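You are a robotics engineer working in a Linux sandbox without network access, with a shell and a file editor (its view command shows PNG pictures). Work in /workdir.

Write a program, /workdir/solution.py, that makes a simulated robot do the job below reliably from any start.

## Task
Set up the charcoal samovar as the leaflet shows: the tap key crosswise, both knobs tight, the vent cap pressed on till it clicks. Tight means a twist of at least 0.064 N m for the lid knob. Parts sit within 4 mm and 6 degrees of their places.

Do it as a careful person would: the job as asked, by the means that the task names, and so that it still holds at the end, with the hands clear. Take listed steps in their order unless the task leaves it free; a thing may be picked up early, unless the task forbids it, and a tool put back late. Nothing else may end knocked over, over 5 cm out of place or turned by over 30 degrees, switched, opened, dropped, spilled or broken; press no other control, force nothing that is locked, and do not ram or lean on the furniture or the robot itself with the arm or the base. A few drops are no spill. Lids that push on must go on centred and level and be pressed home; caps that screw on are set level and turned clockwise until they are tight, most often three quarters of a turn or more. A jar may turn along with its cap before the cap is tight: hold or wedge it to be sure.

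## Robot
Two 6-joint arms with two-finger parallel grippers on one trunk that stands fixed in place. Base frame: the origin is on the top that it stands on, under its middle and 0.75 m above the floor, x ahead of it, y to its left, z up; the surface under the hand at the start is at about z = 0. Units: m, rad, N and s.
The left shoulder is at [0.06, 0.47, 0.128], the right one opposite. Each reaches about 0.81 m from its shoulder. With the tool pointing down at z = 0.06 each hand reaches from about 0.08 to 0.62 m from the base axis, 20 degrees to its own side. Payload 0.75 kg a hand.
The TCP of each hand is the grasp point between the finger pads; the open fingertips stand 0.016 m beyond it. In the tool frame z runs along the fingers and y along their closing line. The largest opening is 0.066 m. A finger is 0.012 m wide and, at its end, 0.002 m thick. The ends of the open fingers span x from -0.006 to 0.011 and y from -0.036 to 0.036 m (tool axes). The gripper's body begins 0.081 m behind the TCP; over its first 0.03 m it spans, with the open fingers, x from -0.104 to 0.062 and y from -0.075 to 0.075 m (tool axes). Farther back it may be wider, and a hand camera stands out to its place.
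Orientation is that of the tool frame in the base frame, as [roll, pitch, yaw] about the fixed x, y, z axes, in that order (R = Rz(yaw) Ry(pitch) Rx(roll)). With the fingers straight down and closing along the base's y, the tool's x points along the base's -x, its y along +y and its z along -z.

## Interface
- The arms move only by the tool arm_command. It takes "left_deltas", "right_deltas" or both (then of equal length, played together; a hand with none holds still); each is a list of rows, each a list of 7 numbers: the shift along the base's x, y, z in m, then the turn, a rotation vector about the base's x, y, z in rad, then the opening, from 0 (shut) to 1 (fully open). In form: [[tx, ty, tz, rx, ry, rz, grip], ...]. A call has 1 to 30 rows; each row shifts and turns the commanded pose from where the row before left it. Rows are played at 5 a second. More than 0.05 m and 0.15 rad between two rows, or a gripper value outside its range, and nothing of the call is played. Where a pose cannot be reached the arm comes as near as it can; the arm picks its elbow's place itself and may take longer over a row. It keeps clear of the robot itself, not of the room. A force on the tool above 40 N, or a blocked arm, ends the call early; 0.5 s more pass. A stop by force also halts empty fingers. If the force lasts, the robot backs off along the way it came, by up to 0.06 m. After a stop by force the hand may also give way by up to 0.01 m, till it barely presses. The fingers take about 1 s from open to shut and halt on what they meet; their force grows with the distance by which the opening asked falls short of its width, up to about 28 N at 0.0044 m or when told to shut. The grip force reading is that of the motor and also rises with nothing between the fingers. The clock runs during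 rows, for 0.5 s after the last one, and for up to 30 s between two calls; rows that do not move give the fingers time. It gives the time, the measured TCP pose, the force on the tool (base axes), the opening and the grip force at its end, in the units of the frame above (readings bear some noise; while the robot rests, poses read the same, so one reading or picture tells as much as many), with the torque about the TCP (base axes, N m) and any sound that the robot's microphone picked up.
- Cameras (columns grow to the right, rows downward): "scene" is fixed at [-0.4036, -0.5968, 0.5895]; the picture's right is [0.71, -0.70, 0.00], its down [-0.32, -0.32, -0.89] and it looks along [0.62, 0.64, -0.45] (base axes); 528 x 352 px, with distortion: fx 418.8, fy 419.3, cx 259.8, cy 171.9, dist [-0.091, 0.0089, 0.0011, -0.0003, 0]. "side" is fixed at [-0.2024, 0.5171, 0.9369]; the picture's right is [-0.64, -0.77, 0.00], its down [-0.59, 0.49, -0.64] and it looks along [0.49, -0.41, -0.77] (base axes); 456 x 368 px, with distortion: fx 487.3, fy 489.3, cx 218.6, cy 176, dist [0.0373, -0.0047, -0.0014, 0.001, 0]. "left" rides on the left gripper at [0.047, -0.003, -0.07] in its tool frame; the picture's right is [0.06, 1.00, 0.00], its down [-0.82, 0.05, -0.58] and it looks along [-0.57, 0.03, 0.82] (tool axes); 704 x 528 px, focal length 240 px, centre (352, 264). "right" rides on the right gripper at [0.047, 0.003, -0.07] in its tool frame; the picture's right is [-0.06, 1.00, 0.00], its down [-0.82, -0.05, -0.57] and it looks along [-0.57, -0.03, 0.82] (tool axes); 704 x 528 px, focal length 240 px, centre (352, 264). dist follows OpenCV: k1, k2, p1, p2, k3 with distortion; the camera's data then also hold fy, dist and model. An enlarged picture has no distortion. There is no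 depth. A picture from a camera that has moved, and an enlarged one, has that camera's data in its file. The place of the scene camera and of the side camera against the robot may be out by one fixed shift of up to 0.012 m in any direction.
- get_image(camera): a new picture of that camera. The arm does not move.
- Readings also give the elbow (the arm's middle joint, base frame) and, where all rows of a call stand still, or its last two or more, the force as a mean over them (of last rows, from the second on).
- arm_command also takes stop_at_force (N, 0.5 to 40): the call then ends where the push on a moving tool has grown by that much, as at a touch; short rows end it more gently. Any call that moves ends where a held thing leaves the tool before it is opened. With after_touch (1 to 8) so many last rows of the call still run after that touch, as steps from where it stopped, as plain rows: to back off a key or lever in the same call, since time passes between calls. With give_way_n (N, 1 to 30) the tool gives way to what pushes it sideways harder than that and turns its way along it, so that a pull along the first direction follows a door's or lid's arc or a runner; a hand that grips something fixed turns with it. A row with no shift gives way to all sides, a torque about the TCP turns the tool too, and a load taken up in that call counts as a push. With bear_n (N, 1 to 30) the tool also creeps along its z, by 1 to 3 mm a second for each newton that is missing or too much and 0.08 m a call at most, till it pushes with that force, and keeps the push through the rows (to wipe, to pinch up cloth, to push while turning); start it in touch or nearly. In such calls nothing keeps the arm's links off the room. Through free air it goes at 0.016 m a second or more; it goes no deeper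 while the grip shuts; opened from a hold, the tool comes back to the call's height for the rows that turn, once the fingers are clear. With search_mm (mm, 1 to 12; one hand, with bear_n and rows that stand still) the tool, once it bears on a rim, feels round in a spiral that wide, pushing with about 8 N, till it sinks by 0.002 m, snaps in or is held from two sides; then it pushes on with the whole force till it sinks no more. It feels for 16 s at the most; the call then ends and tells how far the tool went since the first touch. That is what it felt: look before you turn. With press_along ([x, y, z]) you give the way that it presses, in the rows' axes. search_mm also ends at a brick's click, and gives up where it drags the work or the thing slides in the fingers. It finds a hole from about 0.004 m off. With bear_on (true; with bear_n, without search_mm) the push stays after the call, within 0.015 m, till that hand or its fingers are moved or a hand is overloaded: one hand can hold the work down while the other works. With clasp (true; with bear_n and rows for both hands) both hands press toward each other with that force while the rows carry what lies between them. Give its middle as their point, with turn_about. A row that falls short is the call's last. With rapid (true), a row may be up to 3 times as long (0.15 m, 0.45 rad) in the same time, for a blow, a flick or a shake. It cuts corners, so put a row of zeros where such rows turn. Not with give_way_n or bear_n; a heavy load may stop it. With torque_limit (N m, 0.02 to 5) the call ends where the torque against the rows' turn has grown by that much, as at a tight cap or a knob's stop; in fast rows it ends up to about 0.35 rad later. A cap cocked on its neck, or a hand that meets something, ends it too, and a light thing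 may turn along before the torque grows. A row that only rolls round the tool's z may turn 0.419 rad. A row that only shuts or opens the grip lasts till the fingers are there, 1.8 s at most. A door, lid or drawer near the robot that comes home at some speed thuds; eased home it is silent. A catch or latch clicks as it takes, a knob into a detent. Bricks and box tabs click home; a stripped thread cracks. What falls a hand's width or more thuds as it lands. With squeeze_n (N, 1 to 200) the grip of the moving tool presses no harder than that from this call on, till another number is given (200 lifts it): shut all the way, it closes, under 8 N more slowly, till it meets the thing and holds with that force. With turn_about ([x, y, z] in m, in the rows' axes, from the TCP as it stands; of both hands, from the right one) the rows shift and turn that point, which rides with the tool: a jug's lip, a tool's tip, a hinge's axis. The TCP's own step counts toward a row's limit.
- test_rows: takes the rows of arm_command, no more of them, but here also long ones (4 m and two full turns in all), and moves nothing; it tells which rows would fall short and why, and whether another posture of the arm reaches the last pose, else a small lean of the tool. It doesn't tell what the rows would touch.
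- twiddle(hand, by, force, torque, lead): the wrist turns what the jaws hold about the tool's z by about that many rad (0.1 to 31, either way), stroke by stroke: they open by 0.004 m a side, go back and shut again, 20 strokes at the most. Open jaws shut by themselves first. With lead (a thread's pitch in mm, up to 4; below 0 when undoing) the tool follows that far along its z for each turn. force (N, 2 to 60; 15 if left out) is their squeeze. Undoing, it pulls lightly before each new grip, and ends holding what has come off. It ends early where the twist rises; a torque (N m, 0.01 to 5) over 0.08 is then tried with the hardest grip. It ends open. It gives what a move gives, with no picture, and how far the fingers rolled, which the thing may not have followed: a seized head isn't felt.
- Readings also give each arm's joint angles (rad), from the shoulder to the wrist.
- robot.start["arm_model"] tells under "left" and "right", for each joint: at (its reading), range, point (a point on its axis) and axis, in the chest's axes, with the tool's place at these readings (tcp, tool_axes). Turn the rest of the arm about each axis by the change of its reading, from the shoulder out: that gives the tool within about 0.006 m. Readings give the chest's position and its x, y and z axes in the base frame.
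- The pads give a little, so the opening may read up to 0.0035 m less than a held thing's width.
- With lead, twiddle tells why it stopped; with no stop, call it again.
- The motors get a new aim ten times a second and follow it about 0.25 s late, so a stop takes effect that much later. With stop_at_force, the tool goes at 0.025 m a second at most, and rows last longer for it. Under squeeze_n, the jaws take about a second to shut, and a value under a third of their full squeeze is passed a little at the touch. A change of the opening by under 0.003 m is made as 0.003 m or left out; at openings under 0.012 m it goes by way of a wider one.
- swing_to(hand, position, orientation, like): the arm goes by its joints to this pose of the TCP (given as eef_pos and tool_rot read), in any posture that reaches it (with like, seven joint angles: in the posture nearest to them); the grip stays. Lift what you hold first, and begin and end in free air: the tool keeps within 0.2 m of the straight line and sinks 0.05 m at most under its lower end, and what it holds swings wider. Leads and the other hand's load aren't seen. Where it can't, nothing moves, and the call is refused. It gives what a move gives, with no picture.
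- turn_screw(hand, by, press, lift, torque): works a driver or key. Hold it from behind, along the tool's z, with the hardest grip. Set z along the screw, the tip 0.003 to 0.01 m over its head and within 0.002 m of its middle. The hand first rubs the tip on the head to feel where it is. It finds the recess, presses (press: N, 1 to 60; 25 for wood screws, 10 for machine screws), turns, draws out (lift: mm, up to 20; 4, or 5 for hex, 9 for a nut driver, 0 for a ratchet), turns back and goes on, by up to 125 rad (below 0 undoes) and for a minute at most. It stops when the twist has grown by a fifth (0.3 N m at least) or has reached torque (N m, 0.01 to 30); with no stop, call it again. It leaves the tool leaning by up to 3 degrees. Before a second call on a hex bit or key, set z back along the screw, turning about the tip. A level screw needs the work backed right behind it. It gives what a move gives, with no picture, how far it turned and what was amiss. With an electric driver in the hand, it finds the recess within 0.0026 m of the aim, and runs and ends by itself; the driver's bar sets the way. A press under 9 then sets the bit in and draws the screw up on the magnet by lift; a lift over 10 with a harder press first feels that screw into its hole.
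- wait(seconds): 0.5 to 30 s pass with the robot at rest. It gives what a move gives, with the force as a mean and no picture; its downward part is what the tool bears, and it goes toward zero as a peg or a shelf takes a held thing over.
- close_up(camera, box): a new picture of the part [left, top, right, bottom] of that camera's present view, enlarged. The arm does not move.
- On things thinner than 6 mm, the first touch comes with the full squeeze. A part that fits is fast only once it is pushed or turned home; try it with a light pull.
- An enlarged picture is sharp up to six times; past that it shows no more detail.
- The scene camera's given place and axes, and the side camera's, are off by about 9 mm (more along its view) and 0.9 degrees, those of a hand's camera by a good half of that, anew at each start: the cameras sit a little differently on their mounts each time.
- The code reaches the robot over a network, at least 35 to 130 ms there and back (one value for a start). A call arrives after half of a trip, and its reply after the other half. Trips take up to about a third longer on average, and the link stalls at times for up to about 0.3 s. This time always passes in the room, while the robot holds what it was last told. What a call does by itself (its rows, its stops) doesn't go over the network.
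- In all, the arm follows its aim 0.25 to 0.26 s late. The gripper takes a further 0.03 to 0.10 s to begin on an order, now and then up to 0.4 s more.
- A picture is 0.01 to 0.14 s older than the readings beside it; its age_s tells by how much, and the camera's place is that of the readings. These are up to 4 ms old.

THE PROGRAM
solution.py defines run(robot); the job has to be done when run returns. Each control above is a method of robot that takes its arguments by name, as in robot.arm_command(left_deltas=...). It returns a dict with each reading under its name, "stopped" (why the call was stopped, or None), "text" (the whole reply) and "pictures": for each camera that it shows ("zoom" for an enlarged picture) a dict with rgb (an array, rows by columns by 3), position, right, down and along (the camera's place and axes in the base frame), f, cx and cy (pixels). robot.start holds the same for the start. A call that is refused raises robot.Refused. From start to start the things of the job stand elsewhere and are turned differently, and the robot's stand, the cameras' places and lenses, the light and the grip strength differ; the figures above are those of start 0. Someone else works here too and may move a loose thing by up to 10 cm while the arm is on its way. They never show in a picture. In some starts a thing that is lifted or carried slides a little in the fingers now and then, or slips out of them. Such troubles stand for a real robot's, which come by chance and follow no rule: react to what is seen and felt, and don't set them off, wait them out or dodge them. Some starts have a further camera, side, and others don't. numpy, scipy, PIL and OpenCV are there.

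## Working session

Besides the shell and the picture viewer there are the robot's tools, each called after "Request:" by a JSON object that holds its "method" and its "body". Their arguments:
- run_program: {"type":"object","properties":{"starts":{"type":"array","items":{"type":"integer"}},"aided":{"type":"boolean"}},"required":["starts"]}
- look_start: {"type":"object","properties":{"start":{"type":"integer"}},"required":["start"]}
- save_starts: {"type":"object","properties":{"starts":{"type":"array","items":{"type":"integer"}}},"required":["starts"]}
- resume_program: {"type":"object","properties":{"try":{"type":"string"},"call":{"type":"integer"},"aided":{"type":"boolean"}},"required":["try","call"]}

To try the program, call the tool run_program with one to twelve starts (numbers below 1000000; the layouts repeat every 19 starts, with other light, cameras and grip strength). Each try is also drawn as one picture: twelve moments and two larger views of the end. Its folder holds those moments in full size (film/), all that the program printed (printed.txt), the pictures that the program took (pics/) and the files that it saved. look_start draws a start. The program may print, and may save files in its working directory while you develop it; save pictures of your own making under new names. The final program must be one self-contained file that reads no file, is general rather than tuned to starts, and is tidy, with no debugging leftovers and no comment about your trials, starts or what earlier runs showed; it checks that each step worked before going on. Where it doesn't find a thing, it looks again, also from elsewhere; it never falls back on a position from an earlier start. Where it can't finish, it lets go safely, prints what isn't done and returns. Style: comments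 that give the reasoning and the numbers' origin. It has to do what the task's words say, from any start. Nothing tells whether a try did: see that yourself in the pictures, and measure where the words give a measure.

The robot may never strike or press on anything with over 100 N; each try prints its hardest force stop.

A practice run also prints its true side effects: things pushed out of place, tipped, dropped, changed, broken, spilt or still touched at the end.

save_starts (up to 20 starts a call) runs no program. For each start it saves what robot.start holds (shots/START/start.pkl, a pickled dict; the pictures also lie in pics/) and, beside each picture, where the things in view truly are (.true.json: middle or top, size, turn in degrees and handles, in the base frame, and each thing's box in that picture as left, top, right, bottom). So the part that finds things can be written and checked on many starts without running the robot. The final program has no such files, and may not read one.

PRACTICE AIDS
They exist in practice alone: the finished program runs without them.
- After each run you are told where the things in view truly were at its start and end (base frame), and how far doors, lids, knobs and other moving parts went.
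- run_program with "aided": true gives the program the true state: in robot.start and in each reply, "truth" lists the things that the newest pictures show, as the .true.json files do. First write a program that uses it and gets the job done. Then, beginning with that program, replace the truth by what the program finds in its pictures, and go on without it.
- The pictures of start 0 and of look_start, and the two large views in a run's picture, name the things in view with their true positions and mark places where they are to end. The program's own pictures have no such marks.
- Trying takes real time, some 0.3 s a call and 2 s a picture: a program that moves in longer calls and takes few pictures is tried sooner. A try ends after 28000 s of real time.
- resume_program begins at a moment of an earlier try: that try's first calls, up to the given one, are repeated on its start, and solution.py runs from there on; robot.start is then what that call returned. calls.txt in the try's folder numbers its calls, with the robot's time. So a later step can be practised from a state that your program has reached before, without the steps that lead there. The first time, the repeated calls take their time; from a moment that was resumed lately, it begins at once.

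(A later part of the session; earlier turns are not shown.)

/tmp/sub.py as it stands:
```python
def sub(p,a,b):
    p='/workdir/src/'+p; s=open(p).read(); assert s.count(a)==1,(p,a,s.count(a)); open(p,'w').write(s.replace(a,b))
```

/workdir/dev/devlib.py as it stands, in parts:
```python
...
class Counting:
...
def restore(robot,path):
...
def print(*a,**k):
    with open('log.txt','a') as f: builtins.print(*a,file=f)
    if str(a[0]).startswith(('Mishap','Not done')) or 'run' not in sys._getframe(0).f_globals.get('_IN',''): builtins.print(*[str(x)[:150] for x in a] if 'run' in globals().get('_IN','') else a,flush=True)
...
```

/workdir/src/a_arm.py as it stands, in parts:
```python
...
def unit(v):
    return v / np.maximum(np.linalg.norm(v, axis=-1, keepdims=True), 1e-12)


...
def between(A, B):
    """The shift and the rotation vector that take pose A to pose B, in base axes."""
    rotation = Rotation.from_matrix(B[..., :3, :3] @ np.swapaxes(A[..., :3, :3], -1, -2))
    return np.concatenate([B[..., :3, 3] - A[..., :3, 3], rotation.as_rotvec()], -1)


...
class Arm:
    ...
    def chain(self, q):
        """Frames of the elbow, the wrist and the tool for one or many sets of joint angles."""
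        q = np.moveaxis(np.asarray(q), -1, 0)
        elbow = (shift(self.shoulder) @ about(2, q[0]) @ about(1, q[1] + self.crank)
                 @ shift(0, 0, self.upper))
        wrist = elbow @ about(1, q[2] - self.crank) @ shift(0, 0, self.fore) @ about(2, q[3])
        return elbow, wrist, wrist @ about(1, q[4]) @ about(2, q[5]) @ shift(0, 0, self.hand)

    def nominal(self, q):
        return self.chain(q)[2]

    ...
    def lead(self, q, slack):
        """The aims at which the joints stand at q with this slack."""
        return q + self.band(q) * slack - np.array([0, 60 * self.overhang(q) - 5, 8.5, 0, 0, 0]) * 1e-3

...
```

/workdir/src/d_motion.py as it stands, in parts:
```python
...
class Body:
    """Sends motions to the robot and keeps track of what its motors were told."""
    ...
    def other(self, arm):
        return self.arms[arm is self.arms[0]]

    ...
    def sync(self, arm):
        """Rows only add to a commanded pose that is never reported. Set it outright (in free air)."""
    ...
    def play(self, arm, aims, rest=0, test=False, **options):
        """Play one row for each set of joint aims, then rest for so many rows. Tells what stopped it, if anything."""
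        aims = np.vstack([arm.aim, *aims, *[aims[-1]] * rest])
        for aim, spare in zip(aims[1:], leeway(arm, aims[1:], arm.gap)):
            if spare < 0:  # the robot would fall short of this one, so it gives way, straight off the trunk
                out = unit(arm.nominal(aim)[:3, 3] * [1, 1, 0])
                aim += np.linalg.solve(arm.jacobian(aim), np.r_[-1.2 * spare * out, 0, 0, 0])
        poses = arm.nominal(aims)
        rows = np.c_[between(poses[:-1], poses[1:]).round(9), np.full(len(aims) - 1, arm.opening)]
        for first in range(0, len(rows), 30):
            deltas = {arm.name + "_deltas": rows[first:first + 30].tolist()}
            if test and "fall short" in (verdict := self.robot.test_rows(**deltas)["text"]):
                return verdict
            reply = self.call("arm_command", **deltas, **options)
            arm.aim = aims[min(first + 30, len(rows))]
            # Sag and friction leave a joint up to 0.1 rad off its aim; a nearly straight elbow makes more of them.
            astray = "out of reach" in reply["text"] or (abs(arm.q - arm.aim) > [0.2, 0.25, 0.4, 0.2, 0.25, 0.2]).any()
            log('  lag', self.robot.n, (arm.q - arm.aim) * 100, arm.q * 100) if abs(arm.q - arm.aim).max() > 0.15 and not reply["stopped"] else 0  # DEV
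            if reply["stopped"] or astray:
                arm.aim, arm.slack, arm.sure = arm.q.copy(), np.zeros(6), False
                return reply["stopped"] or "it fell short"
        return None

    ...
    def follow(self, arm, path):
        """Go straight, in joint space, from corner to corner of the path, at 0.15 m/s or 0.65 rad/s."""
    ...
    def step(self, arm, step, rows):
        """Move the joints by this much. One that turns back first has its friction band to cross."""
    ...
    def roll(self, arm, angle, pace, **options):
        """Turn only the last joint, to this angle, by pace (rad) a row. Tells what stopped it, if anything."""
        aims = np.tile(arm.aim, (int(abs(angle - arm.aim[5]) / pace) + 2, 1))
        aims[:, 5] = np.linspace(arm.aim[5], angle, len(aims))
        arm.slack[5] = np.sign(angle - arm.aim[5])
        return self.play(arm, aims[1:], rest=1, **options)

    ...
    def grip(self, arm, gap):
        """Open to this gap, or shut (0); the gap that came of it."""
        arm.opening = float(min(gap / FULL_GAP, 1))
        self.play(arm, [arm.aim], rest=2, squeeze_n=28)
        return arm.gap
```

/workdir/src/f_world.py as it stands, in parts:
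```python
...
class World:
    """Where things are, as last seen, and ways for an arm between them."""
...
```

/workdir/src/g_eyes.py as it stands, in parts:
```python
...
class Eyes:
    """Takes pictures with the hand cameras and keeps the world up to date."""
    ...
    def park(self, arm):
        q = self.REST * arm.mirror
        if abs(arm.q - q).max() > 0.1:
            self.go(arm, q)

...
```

```bash
cd /workdir; cat > /tmp/t40.py <<'EOF'
import sys; sys.path.insert(0,'/workdir/dev')
from devlib import *
import builtins; print=builtins.print
class Rb: Refused=Exception
for s in (399,401,416,408):
    print(s)
    for k in range(1,14):
        p=f'/workdir/runs/054_start{s}/s{k}.state'
        if not os.path.exists(p): continue
        b,w,e=restore(Rb,p)
        print(k,b.robot.n,*[(a.name[0],a.sure,np.round(between(a.nominal(a.aim),a.nominal(a.lead(a.q,a.slack)))*1e3,0)) for a in b.arms])
a=b.arms[1]; print(a.crank,a.upper,a.fore,a.low,a.high)
q=np.array([93.5,54.6,23.9,30.4,188.7,264.3])/100; aim=q-np.array([0.1,12.3,-22.9,0.1,12.8,3.3])/100
print(between(a.nominal(aim),a.nominal(q))*1e3)
EOF
python3 /tmp/t40.py; grep -c "lag" runs/054_start*/log.txt; grep -n "fell short" runs/05[0-3]_start*/log.txt | head -20
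```

```text
399
1 174 ('l', True, array([ -3.,  -0.,   4.,  -5., -12.,   3.])) ('r', True, array([ 1., -0., -1., -1., -4.,  3.]))
2 609 ('l', True, array([ -2.,   2.,   4.,   2., -12.,  -2.])) ('r', True, array([-1.,  2.,  5., 13.,  7.,  4.]))
3 739 ('l', True, array([-3.,  1.,  0.,  3.,  4., -1.])) ('r', True, array([-2.,  0., -2.,  1.,  5., -2.]))
4 1051 ('l', True, array([-2.,  1.,  4.,  2., -7., -1.])) ('r', True, array([ 0., -0., -1., -2., -3., -0.]))
5 1097 ('l', True, array([ -3.,   2.,   5.,   1., -12.,  -0.])) ('r', True, array([ 1., -1., -1., -6., -2., -0.]))
6 1425 ('l', True, array([-0., -1.,  0., -6.,  9., -3.])) ('r', True, array([  0.,  -1.,   6.,   3., -15.,  -6.]))
7 1438 ('l', True, array([-1., -2.,  2., -5., -5., -1.])) ('r', True, array([ 0.,  1.,  3.,  5., -4.,  0.]))
8 1588 ('l', True, array([-1., -1., -1., 11., -6.,  3.])) ('r', True, array([ 3., -1.,  5.,  6., -3., -1.]))
9 1603 ('l', True, array([ -3.,  -1.,   3.,   1., -12.,   5.])) ('r', True, array([ 0., -0.,  3.,  9., -5., -3.]))
10 1699 ('l', True, array([-1.,  2., -0.,  5.,  5.,  5.])) ('r', True, array([  1.,   0.,   2.,   3.,  -5., -10.]))
11 1825 ('l', True, array([-3.,  0., -0.,  5.,  4.,  2.])) ('r', True, array([ 2.,  0.,  3., -3., 14., -4.]))
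401
1 180 ('l', True, array([-5.,  1.,  1., -6.,  3.,  7.])) ('r', True, array([ 1., -0.,  3.,  1., -5., -0.]))
2 289 ('l', True, array([-0., -1., -1., -8.,  6.,  8.])) ('r', True, array([  0.,  -1.,   4.,   5., -12.,  -6.]))
3 393 ('l', True, array([-0., -0.,  0.,  2., -1.,  1.])) ('r', True, array([-3.,  1., -0.,  3.,  2.,  1.]))
4 713 ('l', True, array([-0., -1.,  2., -8.,  3., -4.])) ('r', True, array([  0.,  -1.,   7.,  11., -14., -14.]))
5 722 ('l', True, array([ 1., -1., -0., -3., -7., -2.])) ('r', True, array([ -0.,  -1.,   7.,  12., -15., -14.]))
6 997 ('l', True, array([-2., -0.,  1., -6.,  2., -2.])) ('r', True, array([ -2.,   0.,   9.,   7., -16., -15.]))
7 1006 ('l', True, array([ 3.,  2.,  1.,  0., -6.,  2.])) ('r', True, array([ -2.,  -0.,   9.,   8., -18., -17.]))
8 1183 ('l', True, array([-2., -1.,  1.,  0.,  2.,  3.])) ('r', True, array([-2.,  0.,  4.,  2., 11., -9.]))
9 1196 ('l', True, array([-1., -0., -1., -6., 10.,  4.])) ('r', True, array([ -3.,  -2.,   8.,  10., -18., -16.]))
10 1297 ('l', True, array([-2., -0.,  1., -4.,  9.,  0.])) ('r', True, array([-4., -3.,  3.,  2., -3., -8.]))
11 1393 ('l', True, array([ -1.,  -1.,   2., -13.,   1.,  -0.])) ('r', True, array([ -1.,  -1.,   3.,   8.,  -4., -10.]))
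416
1 180 ('l', True, array([-3., -0., -1., -2.,  4., -3.])) ('r', True, array([ 1.,  1.,  0.,  2., -2.,  1.]))
2 289 ('l', True, array([ 0., -0., -1., -5.,  6.,  4.])) ('r', True, array([-2., -0., -2.,  4.,  4., -0.]))
3 398 ('l', True, array([-0.,  2., -4., -2.,  7.,  3.])) ('r', True, array([-1.,  0.,  0.,  1.,  0., -1.]))
4 764 ('l', True, array([ 2.,  1., -1.,  7., -7.,  2.])) ('r', True, array([ -2.,   0.,   5.,   8., -12.,  -2.]))
5 773 ('l', True, array([ 0.,  0., -1.,  3.,  5.,  1.])) ('r', True, array([ -2.,   0.,   6.,   8., -15.,  -2.]))
6 1156 ('l', True, array([-1., -1.,  0.,  1., -2., -4.])) ('r', True, array([-1.,  0., 11., 23., -8.,  6.]))
7 1165 ('l', True, array([ 1.,  1., -0.,  3., -6., -1.])) ('r', True, array([ -2.,  -0.,  11.,  23., -10.,   6.]))
8 1316 ('l', True, array([ 0., -1.,  2., -2., -1., -2.])) ('r', True, array([-0.,  2.,  6., 23., -6., -4.]))
9 1327 ('l', True, array([ 1., -0.,  1., -2., -8.,  0.])) ('r', True, array([-2.,  0., 12., 25., -9.,  9.]))
10 1419 ('l', True, array([ -0.,  -1.,   4., -12.,   3.,   2.])) ('r', True, array([-3., -2.,  5., 16.,  5., 15.]))
408
1 178 ('l', True, array([-3.,  1.,  0., -2., -2., -1.])) ('r', True, array([ 1.,  2., -1.,  9.,  2.,  0.]))
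2 288 ('l', True, array([ 3., -1.,  0., -2.,  5.,  7.])) ('r', True, array([ -0.,  -0.,   4.,   4., -13.,  -8.]))
3 406 ('l', True, array([ 0., -1.,  2., -7.,  6.,  5.])) ('r', True, array([  0.,  -0.,   5.,   3., -11.,  -3.]))
4 700 ('l', True, array([ 0., -2.,  7.,  5., -8.,  1.])) ('r', True, array([-0., -1.,  1.,  2.,  3.,  1.]))
5 711 ('l', True, array([ 0., -1., -1., 18.,  7., -2.])) ('r', True, array([-3., -0., -1., -1.,  5., -1.]))
6 972 ('l', True, array([ 1., -0., -0., -4., -7.,  4.])) ('r', True, array([ -1.,  -1.,   5.,   2., -11.,  -4.]))
7 981 ('l', True, array([-0.,  1.,  2., -9.,  6.,  6.])) ('r', True, array([ -2.,  -1.,   5.,   2., -13.,  -4.]))
8 1238 ('l', True, array([ 1., -0.,  1., -3., -3.,  5.])) ('r', True, array([-0.,  1.,  1., -7., -3.,  8.]))
9 1249 ('l', True, array([-0.,  1.,  2., -4., -0.,  0.])) ('r', True, array([-2.,  0.,  5.,  1., -6., -9.]))
10 1346 ('l', True, array([-1.,  0.,  1., -8., -0.,  5.])) ('r', True, array([-2., -1.,  1., -8.,  4.,  0.]))
11 1583 ('l', True, array([ 1., -1., -1., -9.,  9.,  0.])) ('r', True, array([-1., -1.,  0., -0.,  3., -3.]))
12 1671 ('l', True, array([ 2.,  2.,  2., -8.,  0., 13.])) ('r', True, array([-1., -3.,  0., -5., -3., -3.]))
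13 1682 ('l', True, array([ 2.,  1.,  1.,  5., -5.,  9.])) ('r', True, array([-2., -3.,  1., -5., -4., -3.]))
0.195968993885976 0.3059232746948162 0.2999017505784186 [-2.96 -1.73  0.4  -2.96  0.2  -2.96] [2.96 1.13 3.02 2.96 2.11 2.96]
[  3.05   2.07  -2.87 -26.94   6.78   1.9 ]
runs/054_start310/log.txt:0
runs/054_start399/log.txt:13
runs/054_start401/log.txt:13
runs/054_start406/log.txt:0
runs/054_start408/log.txt:0
runs/054_start409/log.txt:0
runs/054_start410/log.txt:0
runs/054_start412/log.txt:0
runs/054_start414/log.txt:0
runs/054_start416/log.txt:0
runs/050_start197/log.txt:107:Mishap: the right arm was stopped: it fell short
runs/050_start203/log.txt:92:Mishap: the right arm was stopped: it fell short
runs/053_start320/log.txt:225:Mishap: the right arm was stopped: it fell short
```

```bash
cd /workdir; cat > solution.py <<'EOF'
import sys; sys.path.insert(0,'/workdir/dev')
from devlib import *
import builtins
def run(robot):
    P=builtins.print
    b=Body(Counting(robot)); w=World(b.arms); e=Eyes(b,w); a=b.arms[1]
    e.park(b.arms[0]); e.park(a)
    def disc(): return np.round(between(a.nominal(a.aim),a.nominal(a.lead(a.q,a.slack)))*1e3,1), np.round((a.q-a.aim)*100,1)
    base=np.array([0.934,0.2,0.7,0.303,1.759,2.61])
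    b.follow(a,[base]); P('base',*disc())
    for q2 in (0.6,0.5,0.45,0.4,0.35,0.3,0.25,0.2):
        t=a.aim.copy(); t[1]-=(q2-t[2])/2; t[4]-=(q2-t[2])/2; t[2]=q2
        rows=np.r_[between(a.nominal(a.aim),a.nominal(t)),1]
        P(q2,np.round(rows*1e3,1),robot.test_rows(right_deltas=[rows.tolist()])['text'][:200])
    out=unit(a.chain(a.aim)[1][:3,3]-a.shoulder)
    for d in (10,14,18,22,26,30,40):
        P(d,robot.test_rows(right_deltas=[[*(out*d*MM),0,0,0,1]])['text'][:200])
    for q2 in (0.55,0.47,0.42,0.6,0.42,0.7):
        t=a.q.copy(); t[1]-=(q2-t[2])/2; t[4]-=(q2-t[2])/2; t[2]=q2
        try: b.follow(a,[t])
        except Trouble as x: P(x)
        P('at',q2,np.round(a.q,3),*disc(), robot.test_rows(right_deltas=[[0,0,0,0,0,0,1]])['text'][:200])
    # drift
    rng=np.random.default_rng(0)
    for k in range(12):
        t=np.array([0.3,-0.3,1.3,0,1.7,0])+rng.uniform(-1,1,6)*[.5,.2,.3,.8,.3,2.4]
        b.follow(a,[t]); e.park(a); P('park',k,*disc())
    a.sure=False; b.sync(a); b.follow(a,[t]); e.park(a); P('synced',*disc())
EOF
```

```text
(no output)
```

Request:
{"method": "run_program", "body": {"starts": [416]}}

```text
start 416: the program ran to its end; ended at 126 s after 94 calls; force stops 0; side effects: none; picture: runs/055_start416/film.png
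truly, at the start (base frame, m): tap key middle [0.262, 0.224, 0.039], turned -169.0 degrees; ring lid middle [0.392, 0.387, 0.022], turned -83.0 degrees; samovar crown middle [0.219, 0.326, 0.028], turned 45.0 degrees; small teapot middle [0.321, -0.209, 0.046], turned -176.0 degrees; small teapot lid middle [0.186, -0.195, 0.024], turned -128.0 degrees; lid knob middle [0.279, -0.064, 0.021], turned -63.0 degrees; lid knob middle [0.294, -0.114, 0.021], turned 41.0 degrees; steam vent cap middle [0.158, 0.04, 0.011], turned 157.0 degrees; charcoal samovar middle [0.319, 0.075, 0.125], turned -90.0 degrees; tea board middle [0.325, 0.075, 0.017], turned -90.0 degrees; charcoal samovar leaflet middle [0.593, 0.372, 0.133], turned -91.0 degrees
truly, at the end (base frame, m): tap key middle [0.262, 0.224, 0.039], turned -169.0 degrees; ring lid middle [0.392, 0.387, 0.022], turned -83.0 degrees; samovar crown middle [0.219, 0.326, 0.028], turned 45.0 degrees; small teapot middle [0.321, -0.209, 0.046], turned -176.0 degrees; small teapot lid middle [0.186, -0.195, 0.024], turned -128.0 degrees; lid knob middle [0.279, -0.064, 0.021], turned -63.0 degrees; lid knob middle [0.294, -0.114, 0.021], turned 41.0 degrees; steam vent cap middle [0.158, 0.04, 0.011], turned 157.0 degrees; charcoal samovar leaflet middle [0.593, 0.372, 0.133], turned -91.0 degrees; charcoal samovar middle [0.319, 0.075, 0.125], turned -90.0 degrees
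each
22 right hand would fall short: row 1 (row 1: the arm is stretched; short by 0.005 m and 0.0 rad; no clear posture reaches the last pose from here; it does with the tool turned by [0.192, -0.157, -0.087]
26 right hand would fall short: row 1 (row 1: the arm is stretched; short by 0.007 m and 0.0 rad; no clear posture reaches the last pose from here; it does with the tool turned by [0.524, 0.017, 0.017] r
30 right hand would fall short: row 1 (row 1: the arm is stretched; short by 0.011 m and 0.0 rad; no clear posture reaches the last pose from here; it does with the tool turned by [0.524, 0.017, 0.017] r
40 right hand would fall short: row 1 (row 1: the arm is stretched; short by 0.021 m and 0.0 rad; no clear posture reaches the last pose from here; it does with the tool turned by [0.524, 0.017, 0.017] r
at 0.55 [0.93 0.27 0.56 0.3  1.83 2.6 ] [ 0.1 -0.1  0.3  2.4 -3.4  0.9] [-0.  -0.2  2.2 -0.1 -1.  -0.4] every row is in reach
at 0.47 [0.93 0.31 0.47 0.3  1.88 2.6 ] [-0.5 -0.1  1.3  4.2 -1.1 -0.8] [ 0.   0.   1.5  0.1 -0.6  0.1] every row is in reach
at 0.42 [0.93 0.33 0.43 0.3  1.9  2.6 ] [-0.8 -0.3  0.5  2.3  0.8  0.3] [ 0.  -0.5  2.7  0.1 -1.  -0. ] every row is in reach
at 0.6 [0.93 0.25 0.58 0.3  1.82 2.6 ] [ 0.7 -0.1  0.4 -3.6 -1.5  0.9] [-0.   4.4 -1.6 -0.1  1.5 -0. ] every row is in reach
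at 0.42 [0.93 0.34 0.41 0.3  1.91 2.61] [-0.1 -0.7  0.3 -3.4  0.1 -0.4] [ 0.   0.8  0.1 -0.1  0.6  0.2] every row is in reach
at 0.7 [0.93 0.19 0.71 0.3  1.76 2.6 ] [ 0.4 -0.2 -0.3  1.7 -3.1 -0.5] [-0.   2.9  1.1 -0.2 -0.3 -0.3] every row is in reach
park 0 [-0.7 -0.8  1.4  5.3 -0.8  1.9] [-1.1  1.1 -0.2  0.5  0.8 -0.8]
park 1 [-0.5 -1.2  1.5 -0.2 -6.2 -1.9] [-0.2  0.9 -0.1  0.3  0.5 -0.7]
park 2 [-0.7 -0.6  0.7 -0.6 -3.4  6.3] [-0.1  1.   0.1 -0.3  0.6 -0.6]
park 3 [ 1.  -1.2  0.2  2.7 -3.6 -0.9] [-1.6  1.3  0.2  0.1  0.1 -0.7]
park 4 [-0.6 -1.6  1.6 -1.2  0.6  1.4] [-0.8  1.3 -0.5  0.6  1.2 -0.8]
park 5 [-0.6  0.8  0.1 -2.1 -5.  -2.4] [ 1.7  1.   0.3 -0.4 -0.7  1. ]
park 6 [-0.8  0.6 -0.   3.2  1.7 -2.4] [-0.1  1.2  0.2 -0.1 -0.3  0.1]
park 7 [-0.5 -0.8  1.7 -1.3 -1.5 -2. ] [ 0.1  1.3 -0.4  0.2  0.1  0.3]
park 8 [-0.2  0.7 -0.6  2.  -1.8  1. ] [ 0.1  1.1  0.5 -0.3  0.1 -0.1]
park 9 [-0.5  0.4  1.3 -2.6 -0.  -1. ] [ 0.6  1.5 -0.4 -0.1  0.   0.4]
park 10 [-1.  -0.  -1.5 -2.5 -3.3 -0.1] [ 0.5  0.7  1.  -0.1 -0.9  1. ]
park 11 [-1.1  1.6  1.7  4.1 -1.1  1.7] [ 0.6  1.3 -0.4 -0.2  0.8  1.2]
synced [-0.4 -0.4  1.   3.6 -1.3 -2.4] [-0.9  1.2 -0.1 -0.   0.6  0.2]
```

```bash
cd /workdir; cat > solution.py <<'EOF'
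import sys; sys.path.insert(0,'/workdir/dev')
from devlib import *
import builtins
def run(robot):
    P=builtins.print
    b=Body(Counting(robot)); w=World(b.arms); e=Eyes(b,w); l,a=b.arms
    e.park(l); e.park(a)
    t=np.array([0.3,-0.3,1.3,0,1.7,0])
    def disc():
        b.follow(a,[t]); e.park(a)
        return np.round(between(a.nominal(a.aim),a.nominal(a.lead(a.q,a.slack)))*1e3,1), np.round((a.q-a.aim)*100,1)
    P('base',*disc())
    for k in range(6): b.sync(l)
    P('other swing',*disc())
    for k in range(4): b.grip(l,0); b.grip(l,0.05)
    P('other grip',*disc())
    for k in range(4): b.grip(a,0); b.grip(a,0.05)
    P('own grip',*disc())
    n=0
    for k in range(6): n+=bool(b.roll(l,(-1)**k*0.8,0.1,torque_limit=0.02))
    P('other torque',n,*disc())
    n=0
    for k in range(6): n+=bool(b.play(l,[l.aim+[0,0.05*(-1)**k,0,0,0,0]],stop_at_force=0.5))
    P('other force',n,*disc())
    for k in range(4): b.roll(a,(-1)**k*2.0,0.28)
    P('own roll',*disc())
    for k in range(4): b.roll(a,(-1)**k*1.0,0.1,torque_limit=2)
    P('own roll tl',*disc())
    for k in range(40): b.step(a,np.random.default_rng(k).normal(0,0.004,6),1)
    P('own steps',*disc())
    for k in range(6): robot.close_up(camera='right',box=[100,100,300,250])
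    P('pics',*disc())
EOF
```

```text
(no output)
```

Request:
{"method": "run_program", "body": {"starts": [416]}}

```text
start 416: the program ran to its end; ended at 218 s after 134 calls; force stops 0; side effects: none; picture: runs/056_start416/film.png
truly, at the start (base frame, m): tap key middle [0.262, 0.224, 0.039], turned -169.0 degrees; ring lid middle [0.392, 0.387, 0.022], turned -83.0 degrees; samovar crown middle [0.219, 0.326, 0.028], turned 45.0 degrees; small teapot middle [0.321, -0.209, 0.046], turned -176.0 degrees; small teapot lid middle [0.186, -0.195, 0.024], turned -128.0 degrees; lid knob middle [0.279, -0.064, 0.021], turned -63.0 degrees; lid knob middle [0.294, -0.114, 0.021], turned 41.0 degrees; steam vent cap middle [0.158, 0.04, 0.011], turned 157.0 degrees; charcoal samovar middle [0.319, 0.075, 0.125], turned -90.0 degrees; tea board middle [0.325, 0.075, 0.017], turned -90.0 degrees; charcoal samovar leaflet middle [0.593, 0.372, 0.133], turned -91.0 degrees
truly, at the end (base frame, m): tap key middle [0.262, 0.224, 0.039], turned -169.0 degrees; ring lid middle [0.392, 0.387, 0.022], turned -83.0 degrees; samovar crown middle [0.219, 0.326, 0.028], turned 45.0 degrees; small teapot middle [0.321, -0.209, 0.046], turned -176.0 degrees; small teapot lid middle [0.186, -0.195, 0.024], turned -128.0 degrees; lid knob middle [0.279, -0.064, 0.021], turned -63.0 degrees; lid knob middle [0.294, -0.114, 0.021], turned 41.0 degrees; steam vent cap middle [0.158, 0.04, 0.011], turned 157.0 degrees; charcoal samovar leaflet middle [0.593, 0.372, 0.133], turned -91.0 degrees; charcoal samovar middle [0.319, 0.075, 0.125], turned -90.0 degrees
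base [ 0.8  0.6  1.4  3.4 -0.4  6.4] [-0.7  1.7 -0.5  0.2 -0.3 -0.5]
other swing [-1.8  1.  -0.1  5.5 -0.4 -2.1] [ 0.2  0.7  0.5 -0.1 -0.4  0.5]
other grip [0.5 0.1 0.4 4.7 2.1 0.9] [-1.2  1.6 -0.1  0.4 -0.4 -1.1]
own grip [0.4 1.  0.7 5.5 0.6 0.1] [-0.4  1.6 -0.2  0.2 -0.4 -0.3]
other torque 0 [-0.5  1.   1.2  6.6  1.  -1.5] [-0.3  1.4 -0.3  0.2 -0.2 -0. ]
   # 55 arm_command stopped in row 1 (left hand): the force on the tool changed by as much as was asked; the commanded pose now lies on the row's line, as far along as the tool got
   # 56 arm_command stopped in row 1 (left hand): the force on the tool changed by as much as was asked; the commanded pose now lies on the row's line, as far along as the tool got
   # 57 arm_command stopped in row 1 (left hand): the force on the tool changed by as much as was asked; the commanded pose now lies on the row's line, as far along as the tool got
   # 58 arm_command stopped in row 1 (left hand): the force on the tool changed by as much as was asked; the commanded pose now lies on the row's line, as far along as the tool got
   # 59 arm_command stopped in row 1 (left hand): the force on the tool changed by as much as was asked; the commanded pose now lies on the row's line, as far along as the tool got
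   # 60 arm_command stopped in row 1 (left hand): the force on the tool changed by as much as was asked; the commanded pose now lies on the row's line, as far along as the tool got
other force 6 [ 4.3  1.9  1.4  4.6  3.9 -8.8] [ 0.2  3.1 -1.2 -0.1 -0.6  0.6]
own roll [ 2.8 -0.1 -0.5 -4.7  3.2  0.8] [-0.5  2.4 -0.2  0.1 -0.6 -0. ]
own roll tl [ 3.7  1.3  2.3 -1.8  3.9  1.6] [-0.2  3.1 -1.6  0.4 -0.1  0.3]
own steps [2.5 0.4 1.7 0.5 2.8 4. ] [-0.9  2.5 -1.   0.8 -0.2 -0.6]
pics [ 3.6  3.1  3.1  1.   2.6 -1.1] [ 1.   3.2 -1.9  0.2 -0.1  1.7]
```

```bash
cd /workdir; cat > /tmp/e1.py <<'EOF'
import sys; sys.path.insert(0,'/tmp')
from sub import sub
sub('d_motion.py','''["text"]):
                return verdict
''','''["text"]):
                arm.sure = False
                return verdict
''')
sub('d_motion.py','''                arm.aim, arm.slack, arm.sure = arm.q.copy(), np.zeros(6), False
''','''                idle = self.other(arm)  # a stop shifts its commanded pose, too
                for each, aim in ((arm, arm.q.copy()), (idle, idle.lead(idle.q, 0))):
                    each.aim, each.slack, each.sure = aim, np.zeros(6), False
''')
EOF
cat /tmp/sub.py; python3 /tmp/e1.py; tail -42 runs/054_start406/log.txt | cut -c1-200; cat src/c_parts.py
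```

```text
def sub(p,a,b):
    p='/workdir/src/'+p; s=open(p).read(); assert s.count(a)==1,(p,a,s.count(a)); open(p,'w').write(s.replace(a,b))
 offsets [-0.8 -0.1] [-0.8 -0.1]
 sight samovar [ 0.4  0.6 -0.4  4.8 -1.8 -6.5] 0.48
 at [-0.4 -0.  -0.3  1.8  1.7 -3.8]
 gap 15.7
 sight vent cap [ 0.2  0.5 -0.5 -1.2 -0.4 -0. ] 0.78
  press 0 [ 0.2 -0.1  0.9] 4.32
  press 3 [0.  0.8 0.8] 13.69
  press 6 [-0.5  0.5  0.6] 6.49
   # 1162 arm_command heard: snap
  pressed 9 [-0.3  0.3 -0.9] 7.77
Done: press the vent cap on
saved s8 at call 1171 t 1994.9
 base samovar [ 0.3  0.4  0.1  0.  -0.  -0.3] 0.54
 locate ring lid [ 0.3  0.6 -0.4 -2.   2.   8.3] 0.65
check ring lid [ 0.6 -0.4  0.6] 0.19 0.14
 offsets [ 0.5 -0.4] [ 0.5 -0.4]
Done: see that the ring lid is still straight
saved s9 at call 1182 t 2019.1
 inspect crown [159.6 316.2  28. ] 0.57 0.63
crown 62.0 [309.8  24.3 216.7] left True 4.25 lean 15.0 [66. 66.]
 sight crown [ 0.3 -0.1  0.8  5.7 -7.9  0. ] 0.78
 at [ 0.3 -0.6 -0.  -9.2  5.8  1. ]
 gap 61.4
   # 1227 arm_command stopped in row 6 (left hand): the held thing left the tool; the commanded pose is now the measured one
Mishap: the left arm was stopped: stopped in row 6 (left hand): the held thing left the tool; the commanded pose is now the measured one
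review [ 0.1 -0.1 -0.6 -0.  -0.   2. ] 0.41
 inspect crown [146.  335.5  27.2] 84.09 0.16
 inspect crown [144.8 367.3  29. ] 81.78 0.65
Mishap: no grasp takes the crown to its place
review [-0.3 -0.4  0.  -0.   0.   0.1] 0.43
 inspect crown [144.6 367.3  29.1] 81.35 0.65
Mishap: no grasp takes the crown to its place
review [0.5 0.8 0.5 0.  0.  2.4] 0.4
 inspect crown [144.5 367.5  29.5] 81.33 0.67
Mishap: no grasp takes the crown to its place
review [-0.2 -0.2 -0.2  0.   0.  -2.1] 0.4
 inspect crown [144.5 367.4  29. ] 81.46 0.64
Mishap: no grasp takes the crown to its place
review [-0.1 -0.4 -0.4  0.  -0.  -0. ] 0.41
 inspect crown [144.6 367.6  28.8] 81.35 0.63
Mishap: no grasp takes the crown to its place
Not done: put the crown on; put the teapot on; put the teapot's lid on; see that the tap key is still crosswise


# ---------------------------------------------------------------- the parts and the robot
# All sizes were measured in close-ups from the calibrated hand cameras. In the finished samovar
# every part stands upright with its frame parallel to the samovar's, whose tap points along -x.

STUD = 0.054    # the studs stand this far to either side of the chimney,
VENT = 0.0513   # the vent this far toward the tap,
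SOCKET = 0.120  # and the tap's socket this far out

BRASS, RED, BLACK = range(3)

BOARD_HALF = np.array([0.15, 0.31])
BOARD = Thing("board", [block(*np.outer(BOARD_HALF / MM, (-1, 1)), (-8, 0))])
STAND = Thing("key stand", [Turned([7.5, 0, 19, 0, 19, 24.5, 18, 25.5, 7.5, 25.5], shift(-0.095, 0.125, 0))])
SAMOVAR = Thing("samovar", [
    Turned([0, 12, 46.5, 12, 31.4, 28, 31.4, 52, 34, 58, 49, 67, 63, 78, 70.5, 86, 75, 92, 75, 93.5,
            76.3, 95, 75, 96.5, 75, 162.5, 76.3, 164, 75, 165.5, 75, 169.5, 70.8, 177, 71.5, 178, 71.5, 187,
            66.3, 187, 66.3, 179.5, 71, 168, 71, 100, 50, 70, 21.7, 70, 21.7, 233, 20.5, 234, 18, 234,
            18, 100, 0, 100]),
    Turned([0, 85, 9, 85, 11.8, 89, 11.8, 117, 8.6, 117, 7.3, 115.5, 7.3, 92, 0, 92], shift(-SOCKET, 0, 0)),
    block((-51, 51), (-51, 51), (9, 14)),
    *[bar for x in (-45, 45) for y in (-45, 45) for bar in pipe(9, (x, y, 0), (x, y, 9))],
    *pipe(7, (-73, 0, 103), (-109, 0, 103)), *pipe(5, (-130, 0, 103), (-147, 0, 99), (-153, 0, 79)),
    *[bar for side in (-1, 1) for bar in pipe(8, (-30, 104 * side, 152), (30, 104 * side, 152))],
    *[bar for side in (-1, 1) for x in (-25, 25) for bar in pipe(3, (x, 70 * side, 152), (x, 98 * side, 152))]],
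    BRASS)
HANDLE = Thing("handle", pipe(8, (0, 0, 0), (0, 0, 60)), grips=[(30, 16, 0)])
KEY = Thing("tap key", [
    Turned([0, 0, 7, 0, 7, 23, 11, 23, 11, 27, 0, 27]),
    Hull([(x, side * y, z) for x in (-2.75, 2.75) for side in (-1, 1)
          for y, z in ((5, 27), (18, 43), (14, 55), (0, 61))])], 
    BRASS, (0, 103), [(46, 5.5, 0, 90, 270), (24.5, 22, 4), (9, 14, 5)], 180)  # blade; if it lies flat, collar or stem
LID = Thing("ring lid", [
    Turned([23, 8, 62, 8, 62, 0, 65, 0, 65, 8, 73.9, 8, 73.9, 9.4, 72.3, 11, 69, 11, 68, 11.7, 67, 11, 37, 11,
            36, 11.7, 35, 11, 27.9, 11, 27.9, 27.8, 27, 28.7, 23, 28.7]),
    *[Turned([0, 11, 2.5, 11, 2.5, 20.4, 1.4, 21.6, 0, 21.6], shift(0, y, 0)) for y in (STUD, -STUD)],
    Turned([0, 11, 4, 11, 4, 18.9, 2.6, 20.3, 0, 20.3], shift(-VENT, 0, 0))], 
    BRASS, (0, 7), [(22, 55.8, 0)], 360)
KNOB = Thing("knob", [Turned([3.6, 0, 8, 0, 8, 12.9, 12.5, 16.6, 12.5, 27.4, 5.8, 32.1, 0, 32.1, 0, 14, 3.2, 14])],
             BLACK, (0, 79, 92, 105, 180), [(23, 25, 0), (5, 16, 4)])
CAP = Thing("vent cap", [Turned([5.3, 0, 8.45, 0, 8.45, 14.7, 3.1, 18, 3.5, 21, 2.7, 22, 0, 22, 0, 12, 4.4, 12,
                                 4.4, 0.7])], BRASS, (0, 78, 90, 102), [(10, 16.9, 0), (13.5, 16.9, 2)])
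CROWN = Thing("crown", [
    Turned([22.8, 0, 27.3, 0, 27.3, 27, 31, 29, 31, 38.9, 28.7, 38.9, 27.8, 38, 27.8, 32, 22.8, 32])],
    BRASS, (0, 14, 85, 180), [(34, 62, 0), (16, 54.6, 0)])
POT = Thing("teapot", [
    Turned([0, 0, 25.6, 0, 25.6, 6.4, 35, 11.5, 41.5, 19, 45, 33, 43, 45.5, 37.4, 56.5, 26.9, 64.5, 26.9, 75,
            23, 75, 23, 60, 0, 60]),
    *pipe(3.4, (0, -34.5, 53.5), (0, -60.6, 59), (0, -70.7, 43), (0, -59, 24.2), (0, -41, 23)),
    *pipe(5.5, (0, 40, 28.7), (0, 56.3, 35.2), (0, 62, 54.5), (0, 71.3, 65.7))],
    RED, (0, 12, 52, 76, 100, 120, 180), [(71.5, 53.8, 0), (3, 51.2, 6)], 360)
POT_LID = Thing("teapot lid", [
    Turned([0, 0, 21.8, 0, 21.8, 6.7, 28.2, 6.7, 28.2, 9.2, 18, 14.3, 6, 16.3, 9, 20.4, 9, 28.6, 5.5, 31, 0, 31])],
    RED, (0, 18, 132), [(25, 18, 0), (8, 56.4, 6)])

# One finger from its pad's plane outward, and the rest of the hand, in the tool frame.
FINGER = Thing("finger", [Hull([(x, y, z) for z, xs, ys in (
    (16, (-3.5, 8.5), (0, 2)), (0, (-8, 12), (0, 9)), (-25, (-18, 21), (3, 22)), (-45, (-27, 30), (4, 26)),
    (-70, (-20, 22), (4, 24))) for x in xs for y in ys])])
FINGERS = (FINGER, Thing("finger", [Hull(np.vstack(FINGER.solids[0].ends) / MM * [1, -1, 1])]))
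PALM = Thing("palm", [block((-35, 25), (-75, 75), (-95, -70)), block((-110, 0), (-27, 27), (-138, -88)),
                      block((30, 62), (-22, 22), (-100, -74)), block((-35, 35), (-35, 35), (-215, -95))])
LINK = Thing("arm", pipe(32, (0, 0, -320), (0, 0, 20)))  # upper arm or forearm, back from its far joint
ARM_FOOT = Thing("arm foot", [Turned([0, -128, 105, -128, 105, -50, 60, -40, 60, 35, 0, 35])])
TRUNK = Thing("trunk", [Turned([0, 0, 50, 0, 50, 45, 47, 62, 33, 64, 33, 100, 0, 100]),
                        *pipe(20, (0, 0, 60), (-200, 0, 710))])  # with the 5 mm that the robot keeps free
FINGER_POINTS = [finger.skin(4 * MM) for finger in FINGERS]
PALM_POINTS = PALM.skin(14 * MM)


def finger_points(gap):
    return np.vstack([FINGER_POINTS[0] + [0, gap / 2, 0], FINGER_POINTS[1] - [0, gap / 2, 0]])


def leeway(arm, aims, gap):
    """How much nearer to its trunk the robot would let the hand come. It goes by the aims, errors and all."""
    points = np.vstack([finger_points(gap), PALM_POINTS])
    return np.array([TRUNK.distance(apply(pose, points), 0.02).min() - 2.5 * MM if np.hypot(*pose[:2, 3]) < 0.25
                     else 0.02 for pose in arm.nominal(aims)])


def arm_things(arm, q, gap):
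    """The arm as things that block a way or a view, fingers first."""
    elbow, wrist, tool = arm.base(arm.errors) @ arm.chain(q + arm.errors[:6])
    return [FINGERS[0].at(tool @ shift(0, gap / 2, 0)), FINGERS[1].at(tool @ shift(0, -gap / 2, 0)),
            PALM.at(tool), LINK.at(wrist), LINK.at(elbow)]
```

View /workdir/runs/054_start406/film.png

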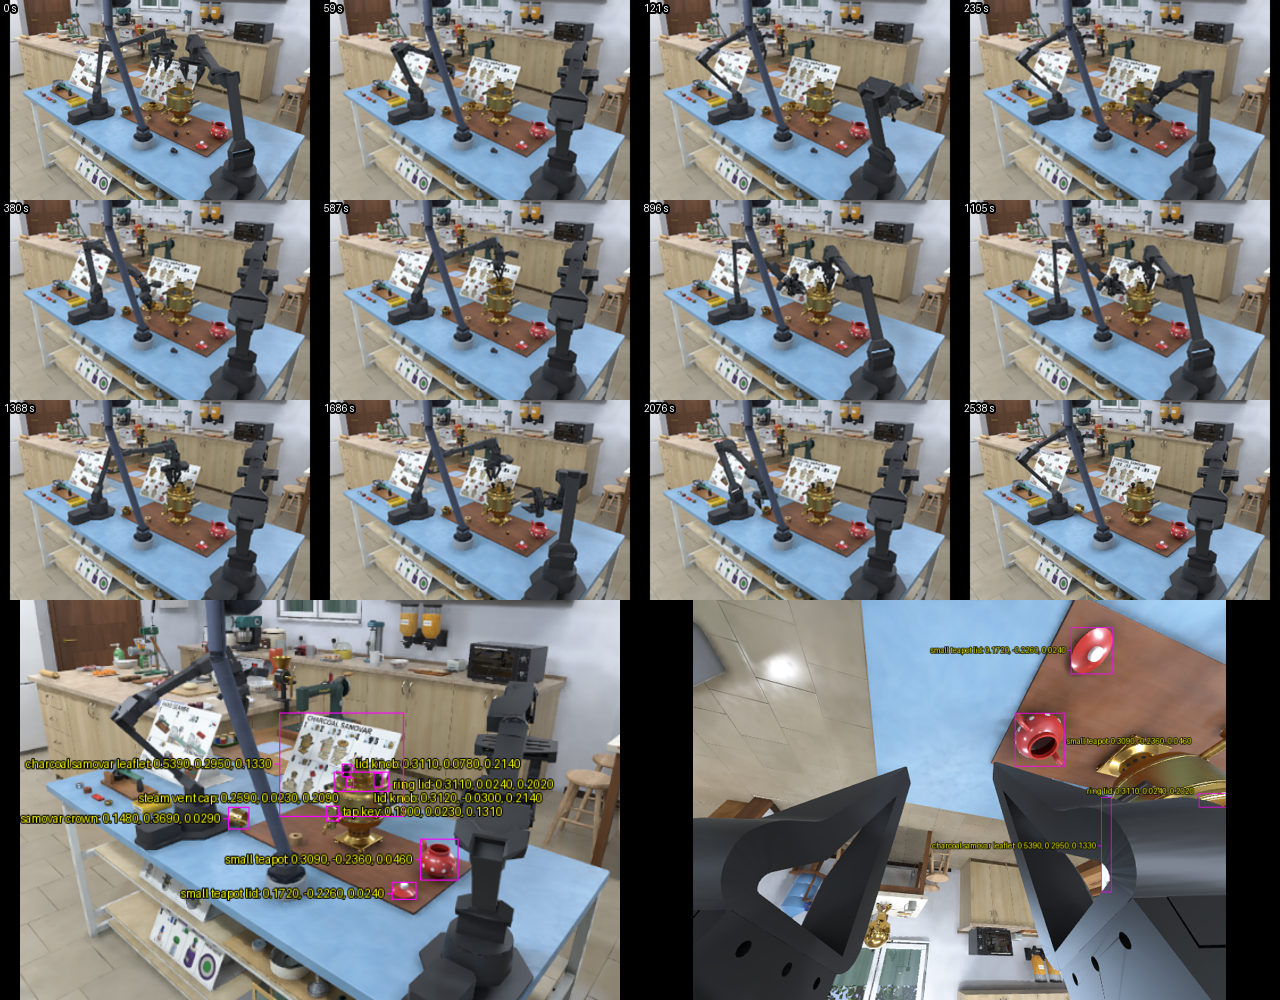

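```bash
cd /workdir; ls runs/054_start406/pics | tail -30; cat /tmp/t31.py; cat src/b_shapes.py
```

```text
780_zoom.json
780_zoom.png
783_zoom.json
783_zoom.png
793_zoom.json
793_zoom.png
813_zoom.json
813_zoom.png
816_zoom.json
816_zoom.png
827_zoom.json
827_zoom.png
830_zoom.json
830_zoom.png
833_zoom.json
833_zoom.png
852_zoom.json
852_zoom.png
857_zoom.json
857_zoom.png
870_zoom.json
870_zoom.png
873_zoom.json
873_zoom.png
876_zoom.json
876_zoom.png
886_zoom.json
886_zoom.png
907_zoom.json
907_zoom.png
import sys; sys.path.insert(0,'/workdir/dev')
from devlib import *
import os; os.chdir('/tmp')
class Rb: Refused=Exception
cases=dict(crown=(9,'crown'),pot=(10,'teapot'),potlid=(11,'teapot lid'),knob=(3,'first knob'),cap=(7,'vent cap'),key=(1,'tap key'))
for arg in sys.argv[1:]:
    key,tilt=arg.split(':'); k,name=cases[key]; tilt=float(tilt)*DEG
    rng=np.random.default_rng(1)
    for run_ in ('050_start190','050_start207','050_start208'):
        b,w,extra=restore(Rb,f'/workdir/runs/{run_}/s{k}.state')
        for a in b.arms: a.q=Eyes.REST*a.mirror
        part=w.things[name]; skin=part.skin(.003)
        for rep in range(2):
            for _ in range(200):
                T=about(2,rng.uniform(0,7))@about(1,tilt)@about(2,rng.uniform(-.5,.5)*(name=='teapot'))@shift(-part.centre)
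                xy=part.middle[:2]+rng.normal(0,.04,2); loc=apply(inv(w.things['board'].pose),[*xy,0]); z=w.floor+.008*(abs(loc[:2])<BOARD_HALF).all()
                p=part.at(shift(*xy,z-apply(T,skin)[:,2].min())@T)
                if min(t.distance(apply(p.pose,skin)).min() for t in w.blinds(name))>.004 and w.things['board'].distance(apply(p.pose,skin)).min()>-.001: break
            w2=w.imagine(p); t0=time.time(); out=[]
            try:
                for n in range(4):
                    seat=SEATS[name]; mv,final=plan(w2,w2.things[name],seat.pose(w2),seat.rise)
                    out.append(f"{mv.part.name[:5]} {mv.arm.name} w{mv.width*1e3:.0f} c{mv.cost:.1f} lean{np.arccos(-mv.grasp[2,2])/DEG:.0f} ->tilt{tilt_of(mv.goal)/DEG:.0f}{' FINAL' if final else ''}")
                    if final: break
                    w2=w2.imagine(mv.part.at(mv.goal))
            except Trouble as e: out.append('TROUBLE '+str(e))
            builtins.print(arg,run_[-3:],(p.middle*1e3).round(),f'{time.time()-t0:.0f}s',' | '.join(out),flush=True)


# ---------------------------------------------------------------- shapes (their sizes in mm)

def spread(a, b, spacing):
    """Points along the straight pieces from a[i] to b[i], and the piece of each."""
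    counts = np.ceil(np.linalg.norm(b - a, axis=1) / spacing).astype(int)
    piece = np.repeat(np.arange(len(a)), counts)
    share = (np.arange(len(piece)) - (np.cumsum(counts) - counts)[piece] + 0.5) / counts[piece]
    return a[piece] + share[:, None] * (b - a)[piece], piece


def around(r, angle, z):
    return np.stack(np.broadcast_arrays(r * np.cos(angle), r * np.sin(angle), z), -1)


def within(points, centre, radius):
    return (points - centre) ** 2 @ np.ones(3) < radius ** 2


class Turned:
    """A solid of revolution: radius, height, radius, height ... from below, outward and up."""

    def __init__(self, outline, at=np.eye(4), rims=True):
        self.at, self.back = at, inv(at)
        self.outline = outline = np.reshape(outline, (-1, 2)) * MM
        self.normals = unit((np.roll(outline, -1, 0) - outline)[:, ::-1] * [1, -1])
        self.rims = rims
        middle = [0, (outline[:, 1].min() + outline[:, 1].max()) / 2]
        self.centre = apply(at, [0, *middle])
        self.radius = np.linalg.norm(outline - middle, axis=1).max()
        # The signed distance over the half section, as a table.
        self.cell = max(0.12 * MM, self.radius / 500)
        self.corner = np.array([0, outline[:, 1].min() - 0.02])
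        self.last = ((outline.max(0) + 0.02 - self.corner) / self.cell).astype(int)
        filled = cv2.fillPoly(np.zeros(self.last[::-1] + 1, np.uint8),
                              [np.rint((outline - self.corner) / self.cell).astype(np.int32)], 1)
        self.table = self.cell * (cv2.distanceTransform(1 - filled, cv2.DIST_L2, 0)
                                  - cv2.distanceTransform(filled, cv2.DIST_L2, 0))

    def placed(self, T):
        twin = copy.copy(self)
        twin.at, twin.back, twin.centre = T @ self.at, inv(T @ self.at), apply(T, self.centre)
        return twin

    def distance(self, points):
        p = apply(self.back, points)
        r, z = np.hypot(p[..., 0], p[..., 1]) / self.cell, (p[..., 2] - self.corner[1]) / self.cell
        column, row = np.minimum(r, self.last[0]), np.clip(z, 0, self.last[1])
        return (self.table[(row + 0.5).astype(int), (column + 0.5).astype(int)]
                + np.hypot(r - column, z - row) * self.cell)

    def circles(self, outline, spacing):
        angle, ring = spread(np.zeros((len(outline), 1)), 2 * np.pi * outline[:, :1], spacing)
        return angle[:, 0] / outline[ring, 0], ring

    def skin(self, spacing):
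        outline = np.vstack([self.outline, spread(self.outline, np.roll(self.outline, -1, 0), spacing)[0]])
        angle, ring = self.circles(outline, spacing)
        return apply(self.at, around(outline[ring, 0], angle, outline[ring, 1]))

    def pieces(self):
        """Sets of points whose convex hulls together cover the solid."""
        rings = apply(self.at, around(self.outline[:, :1], np.arange(16) * np.pi / 8, self.outline[:, 1:]))
        return np.hstack([rings, np.roll(rings, -1, 0)])[self.normals[:, 0] > 0]

    def edges(self, eye, spacing):
        """Points and directions of the creases, and of the outline as seen from the eye."""
        eye, outline, normals = apply(self.back, eye), self.outline, self.normals
        away, bearing = np.hypot(*eye[:2]) + 1e-9, np.arctan2(eye[1], eye[0])
        angle, ring = self.circles(outline, spacing)
        sight = np.c_[away * np.cos(angle - bearing), np.full(len(ring), eye[2])] - outline[ring]
        facing = [(sight * n).sum(1) > 0 for n in (normals[ring], normals[ring - 1])]
        crease = (normals[ring] * normals[ring - 1]).sum(1) < np.cos(35 * DEG)
        keep = ((facing[0] != facing[1]) | (crease & facing[0])) & self.rims
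        points = [around(outline[ring, 0], angle, outline[ring, 1])[keep]]
        ways = [around(1, angle + np.pi / 2, 0)[keep]]
        # A cone's outline is the two lines along which the line of sight grazes it.
        place, side = spread(outline, np.roll(outline, -1, 0), spacing)
        n = normals[side]
        cosine = ((place * n).sum(1) - n[:, 1] * eye[2]) / (n[:, 0] * away + 1e-12)
        keep = (abs(cosine) < 1) & (place[:, 0] > 0)
        for sign in (-1, 1):
            angle = bearing + sign * np.arccos(cosine[keep])
            points.append(around(place[keep, 0], angle, place[keep, 1]))
            ways.append(around(-n[keep, 1], angle, n[keep, 0]))
        return apply(self.at, np.vstack(points)), np.vstack(ways) @ self.at[:3, :3].T


class Hull:
    """The convex solid round some corners."""

    def __init__(self, corners):
        corners = np.array(corners, float) * MM
        hull = ConvexHull(corners)
        self.planes = np.unique(hull.equations.round(6), axis=0)
        self.centre = (corners.min(0) + corners.max(0)) / 2
        self.radius = np.linalg.norm(corners - self.centre, axis=1).max()
        ends = [np.delete(hull.simplices[face], k)
                for face, k in itertools.product(range(len(hull.simplices)), range(3))
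                if face < hull.neighbors[face, k]
                and hull.equations[face, :3] @ hull.equations[hull.neighbors[face, k], :3] < 0.98]
        self.ends = corners[np.transpose(ends)]

    def distance(self, points):
        return (self.planes[:, :3] @ points.reshape(-1, 3).T + self.planes[:, 3:]).max(0).reshape(points.shape[:-1])

    def skin(self, spacing):
        return np.vstack([spread(*self.ends, spacing)[0], np.unique(np.vstack(self.ends), axis=0)])

    def pieces(self):
        return [self.skin(0.02)]

    def edges(self, eye, spacing):
        points, piece = spread(*self.ends, spacing)
        return points, unit(self.ends[1] - self.ends[0])[piece]


def block(x, y, z):
    return Hull(list(itertools.product(x, y, z)))


def pipe(radius, *course):
    """Round bars from each point of the course to the next."""
    course = np.array(course, float)
    return [Turned([0, 0, radius, 0, radius, length, 0, length], shift(a * MM) @ aligning(UP, b - a), False)
            for a, b, length in zip(course, course[1:], np.linalg.norm(np.diff(course, axis=0), axis=1))]


class Thing:
    """Some solids with a pose. Its z is its axis, from its underside up."""

    def __init__(self, name, solids, colour=None, tilts=(0,), grips=(), symmetry=15):
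        self.name, self.solids, self.pose = name, solids, np.eye(4)
        self.colour = colour
        self.tilts = np.array(tilts) * DEG  # at which it can lie on a table
        self.grips = grips                  # each: height and width (mm), cost, and the bearings if not all will do
        self.symmetry = symmetry            # it looks the same after a turn of so many degrees
        self.round, self.skins = len(solids) == 1, {}
        self.rough = False                  # only its place is known, not how it lies
        self.centre = max(solids, key=lambda solid: solid.radius).centre
        self.radius = max(np.linalg.norm(s.centre - self.centre) + s.radius for s in solids)

    def at(self, pose, name=None, rough=False):
        twin = copy.copy(self)
        twin.pose, twin.name, twin.rough = pose, name or self.name, rough
        return twin

    def joined(self, part):
        """The thing with a part made fast on it as it stands."""
        solids = self.solids + [solid.placed(inv(self.pose) @ part.pose) for solid in part.solids]
        return Thing(self.name, solids, self.colour, self.tilts / DEG, self.grips, self.symmetry).at(self.pose)

    @property
    def middle(self):
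        return apply(self.pose, self.centre)

    def skin(self, spacing):
        if spacing not in self.skins:
            self.skins[spacing] = np.vstack([solid.skin(spacing) for solid in self.solids])
        return self.skins[spacing]

    def distance(self, points, limit=0.06):
        """Signed distances of some points from the thing, as far as they are below the limit."""
        if self.rough:
            return np.minimum(np.linalg.norm(points - self.middle, axis=1) - self.radius, limit)
        result = np.full(len(points), float(limit))
        near = np.flatnonzero(within(points, self.middle, self.radius + limit))
        local = apply(inv(self.pose), points[near])
        for solid in self.solids if len(near) else []:
            close = within(local, solid.centre, solid.radius + limit)
            result[near[close]] = np.minimum(result[near[close]], solid.distance(local[close]))
        return result

    def hides(self, points, eye, margin=-0.3 * MM):
        """Which of the points does the thing, grown by the margin, hide from the eye?"""
        back = inv(self.pose)
        points, eye = apply(back, points), apply(back, eye)
        length = np.linalg.norm(eye - points, axis=1)
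        way = (eye - points) / length[:, None]
        hidden = np.zeros(len(points), bool)
        for solid in self.solids:
            nearest = ((solid.centre - points) * way).sum(1)
            chord = (solid.radius + max(margin, 0)) ** 2 - ((solid.centre - points) ** 2).sum(1) + nearest ** 2
            chord = np.sqrt(np.maximum(chord, 0))
            rays = np.flatnonzero(~hidden & (chord > 0) & (nearest + chord > 0) & (nearest - chord < length))
            if len(rays):
                first = np.maximum(nearest - chord, 0.6 * MM)[rays, None]
                last = np.minimum(nearest + chord, length - 0.02)[rays, None]
                steps = np.linspace(0, 1, int(min(solid.radius / MM + 8, 48))) ** 1.5
                along = (first + (last - first) * steps)[..., None] * way[rays, None]
                hidden[rays] = (solid.distance(points[rays, None] + along) < margin).any(1)
        return hidden
```

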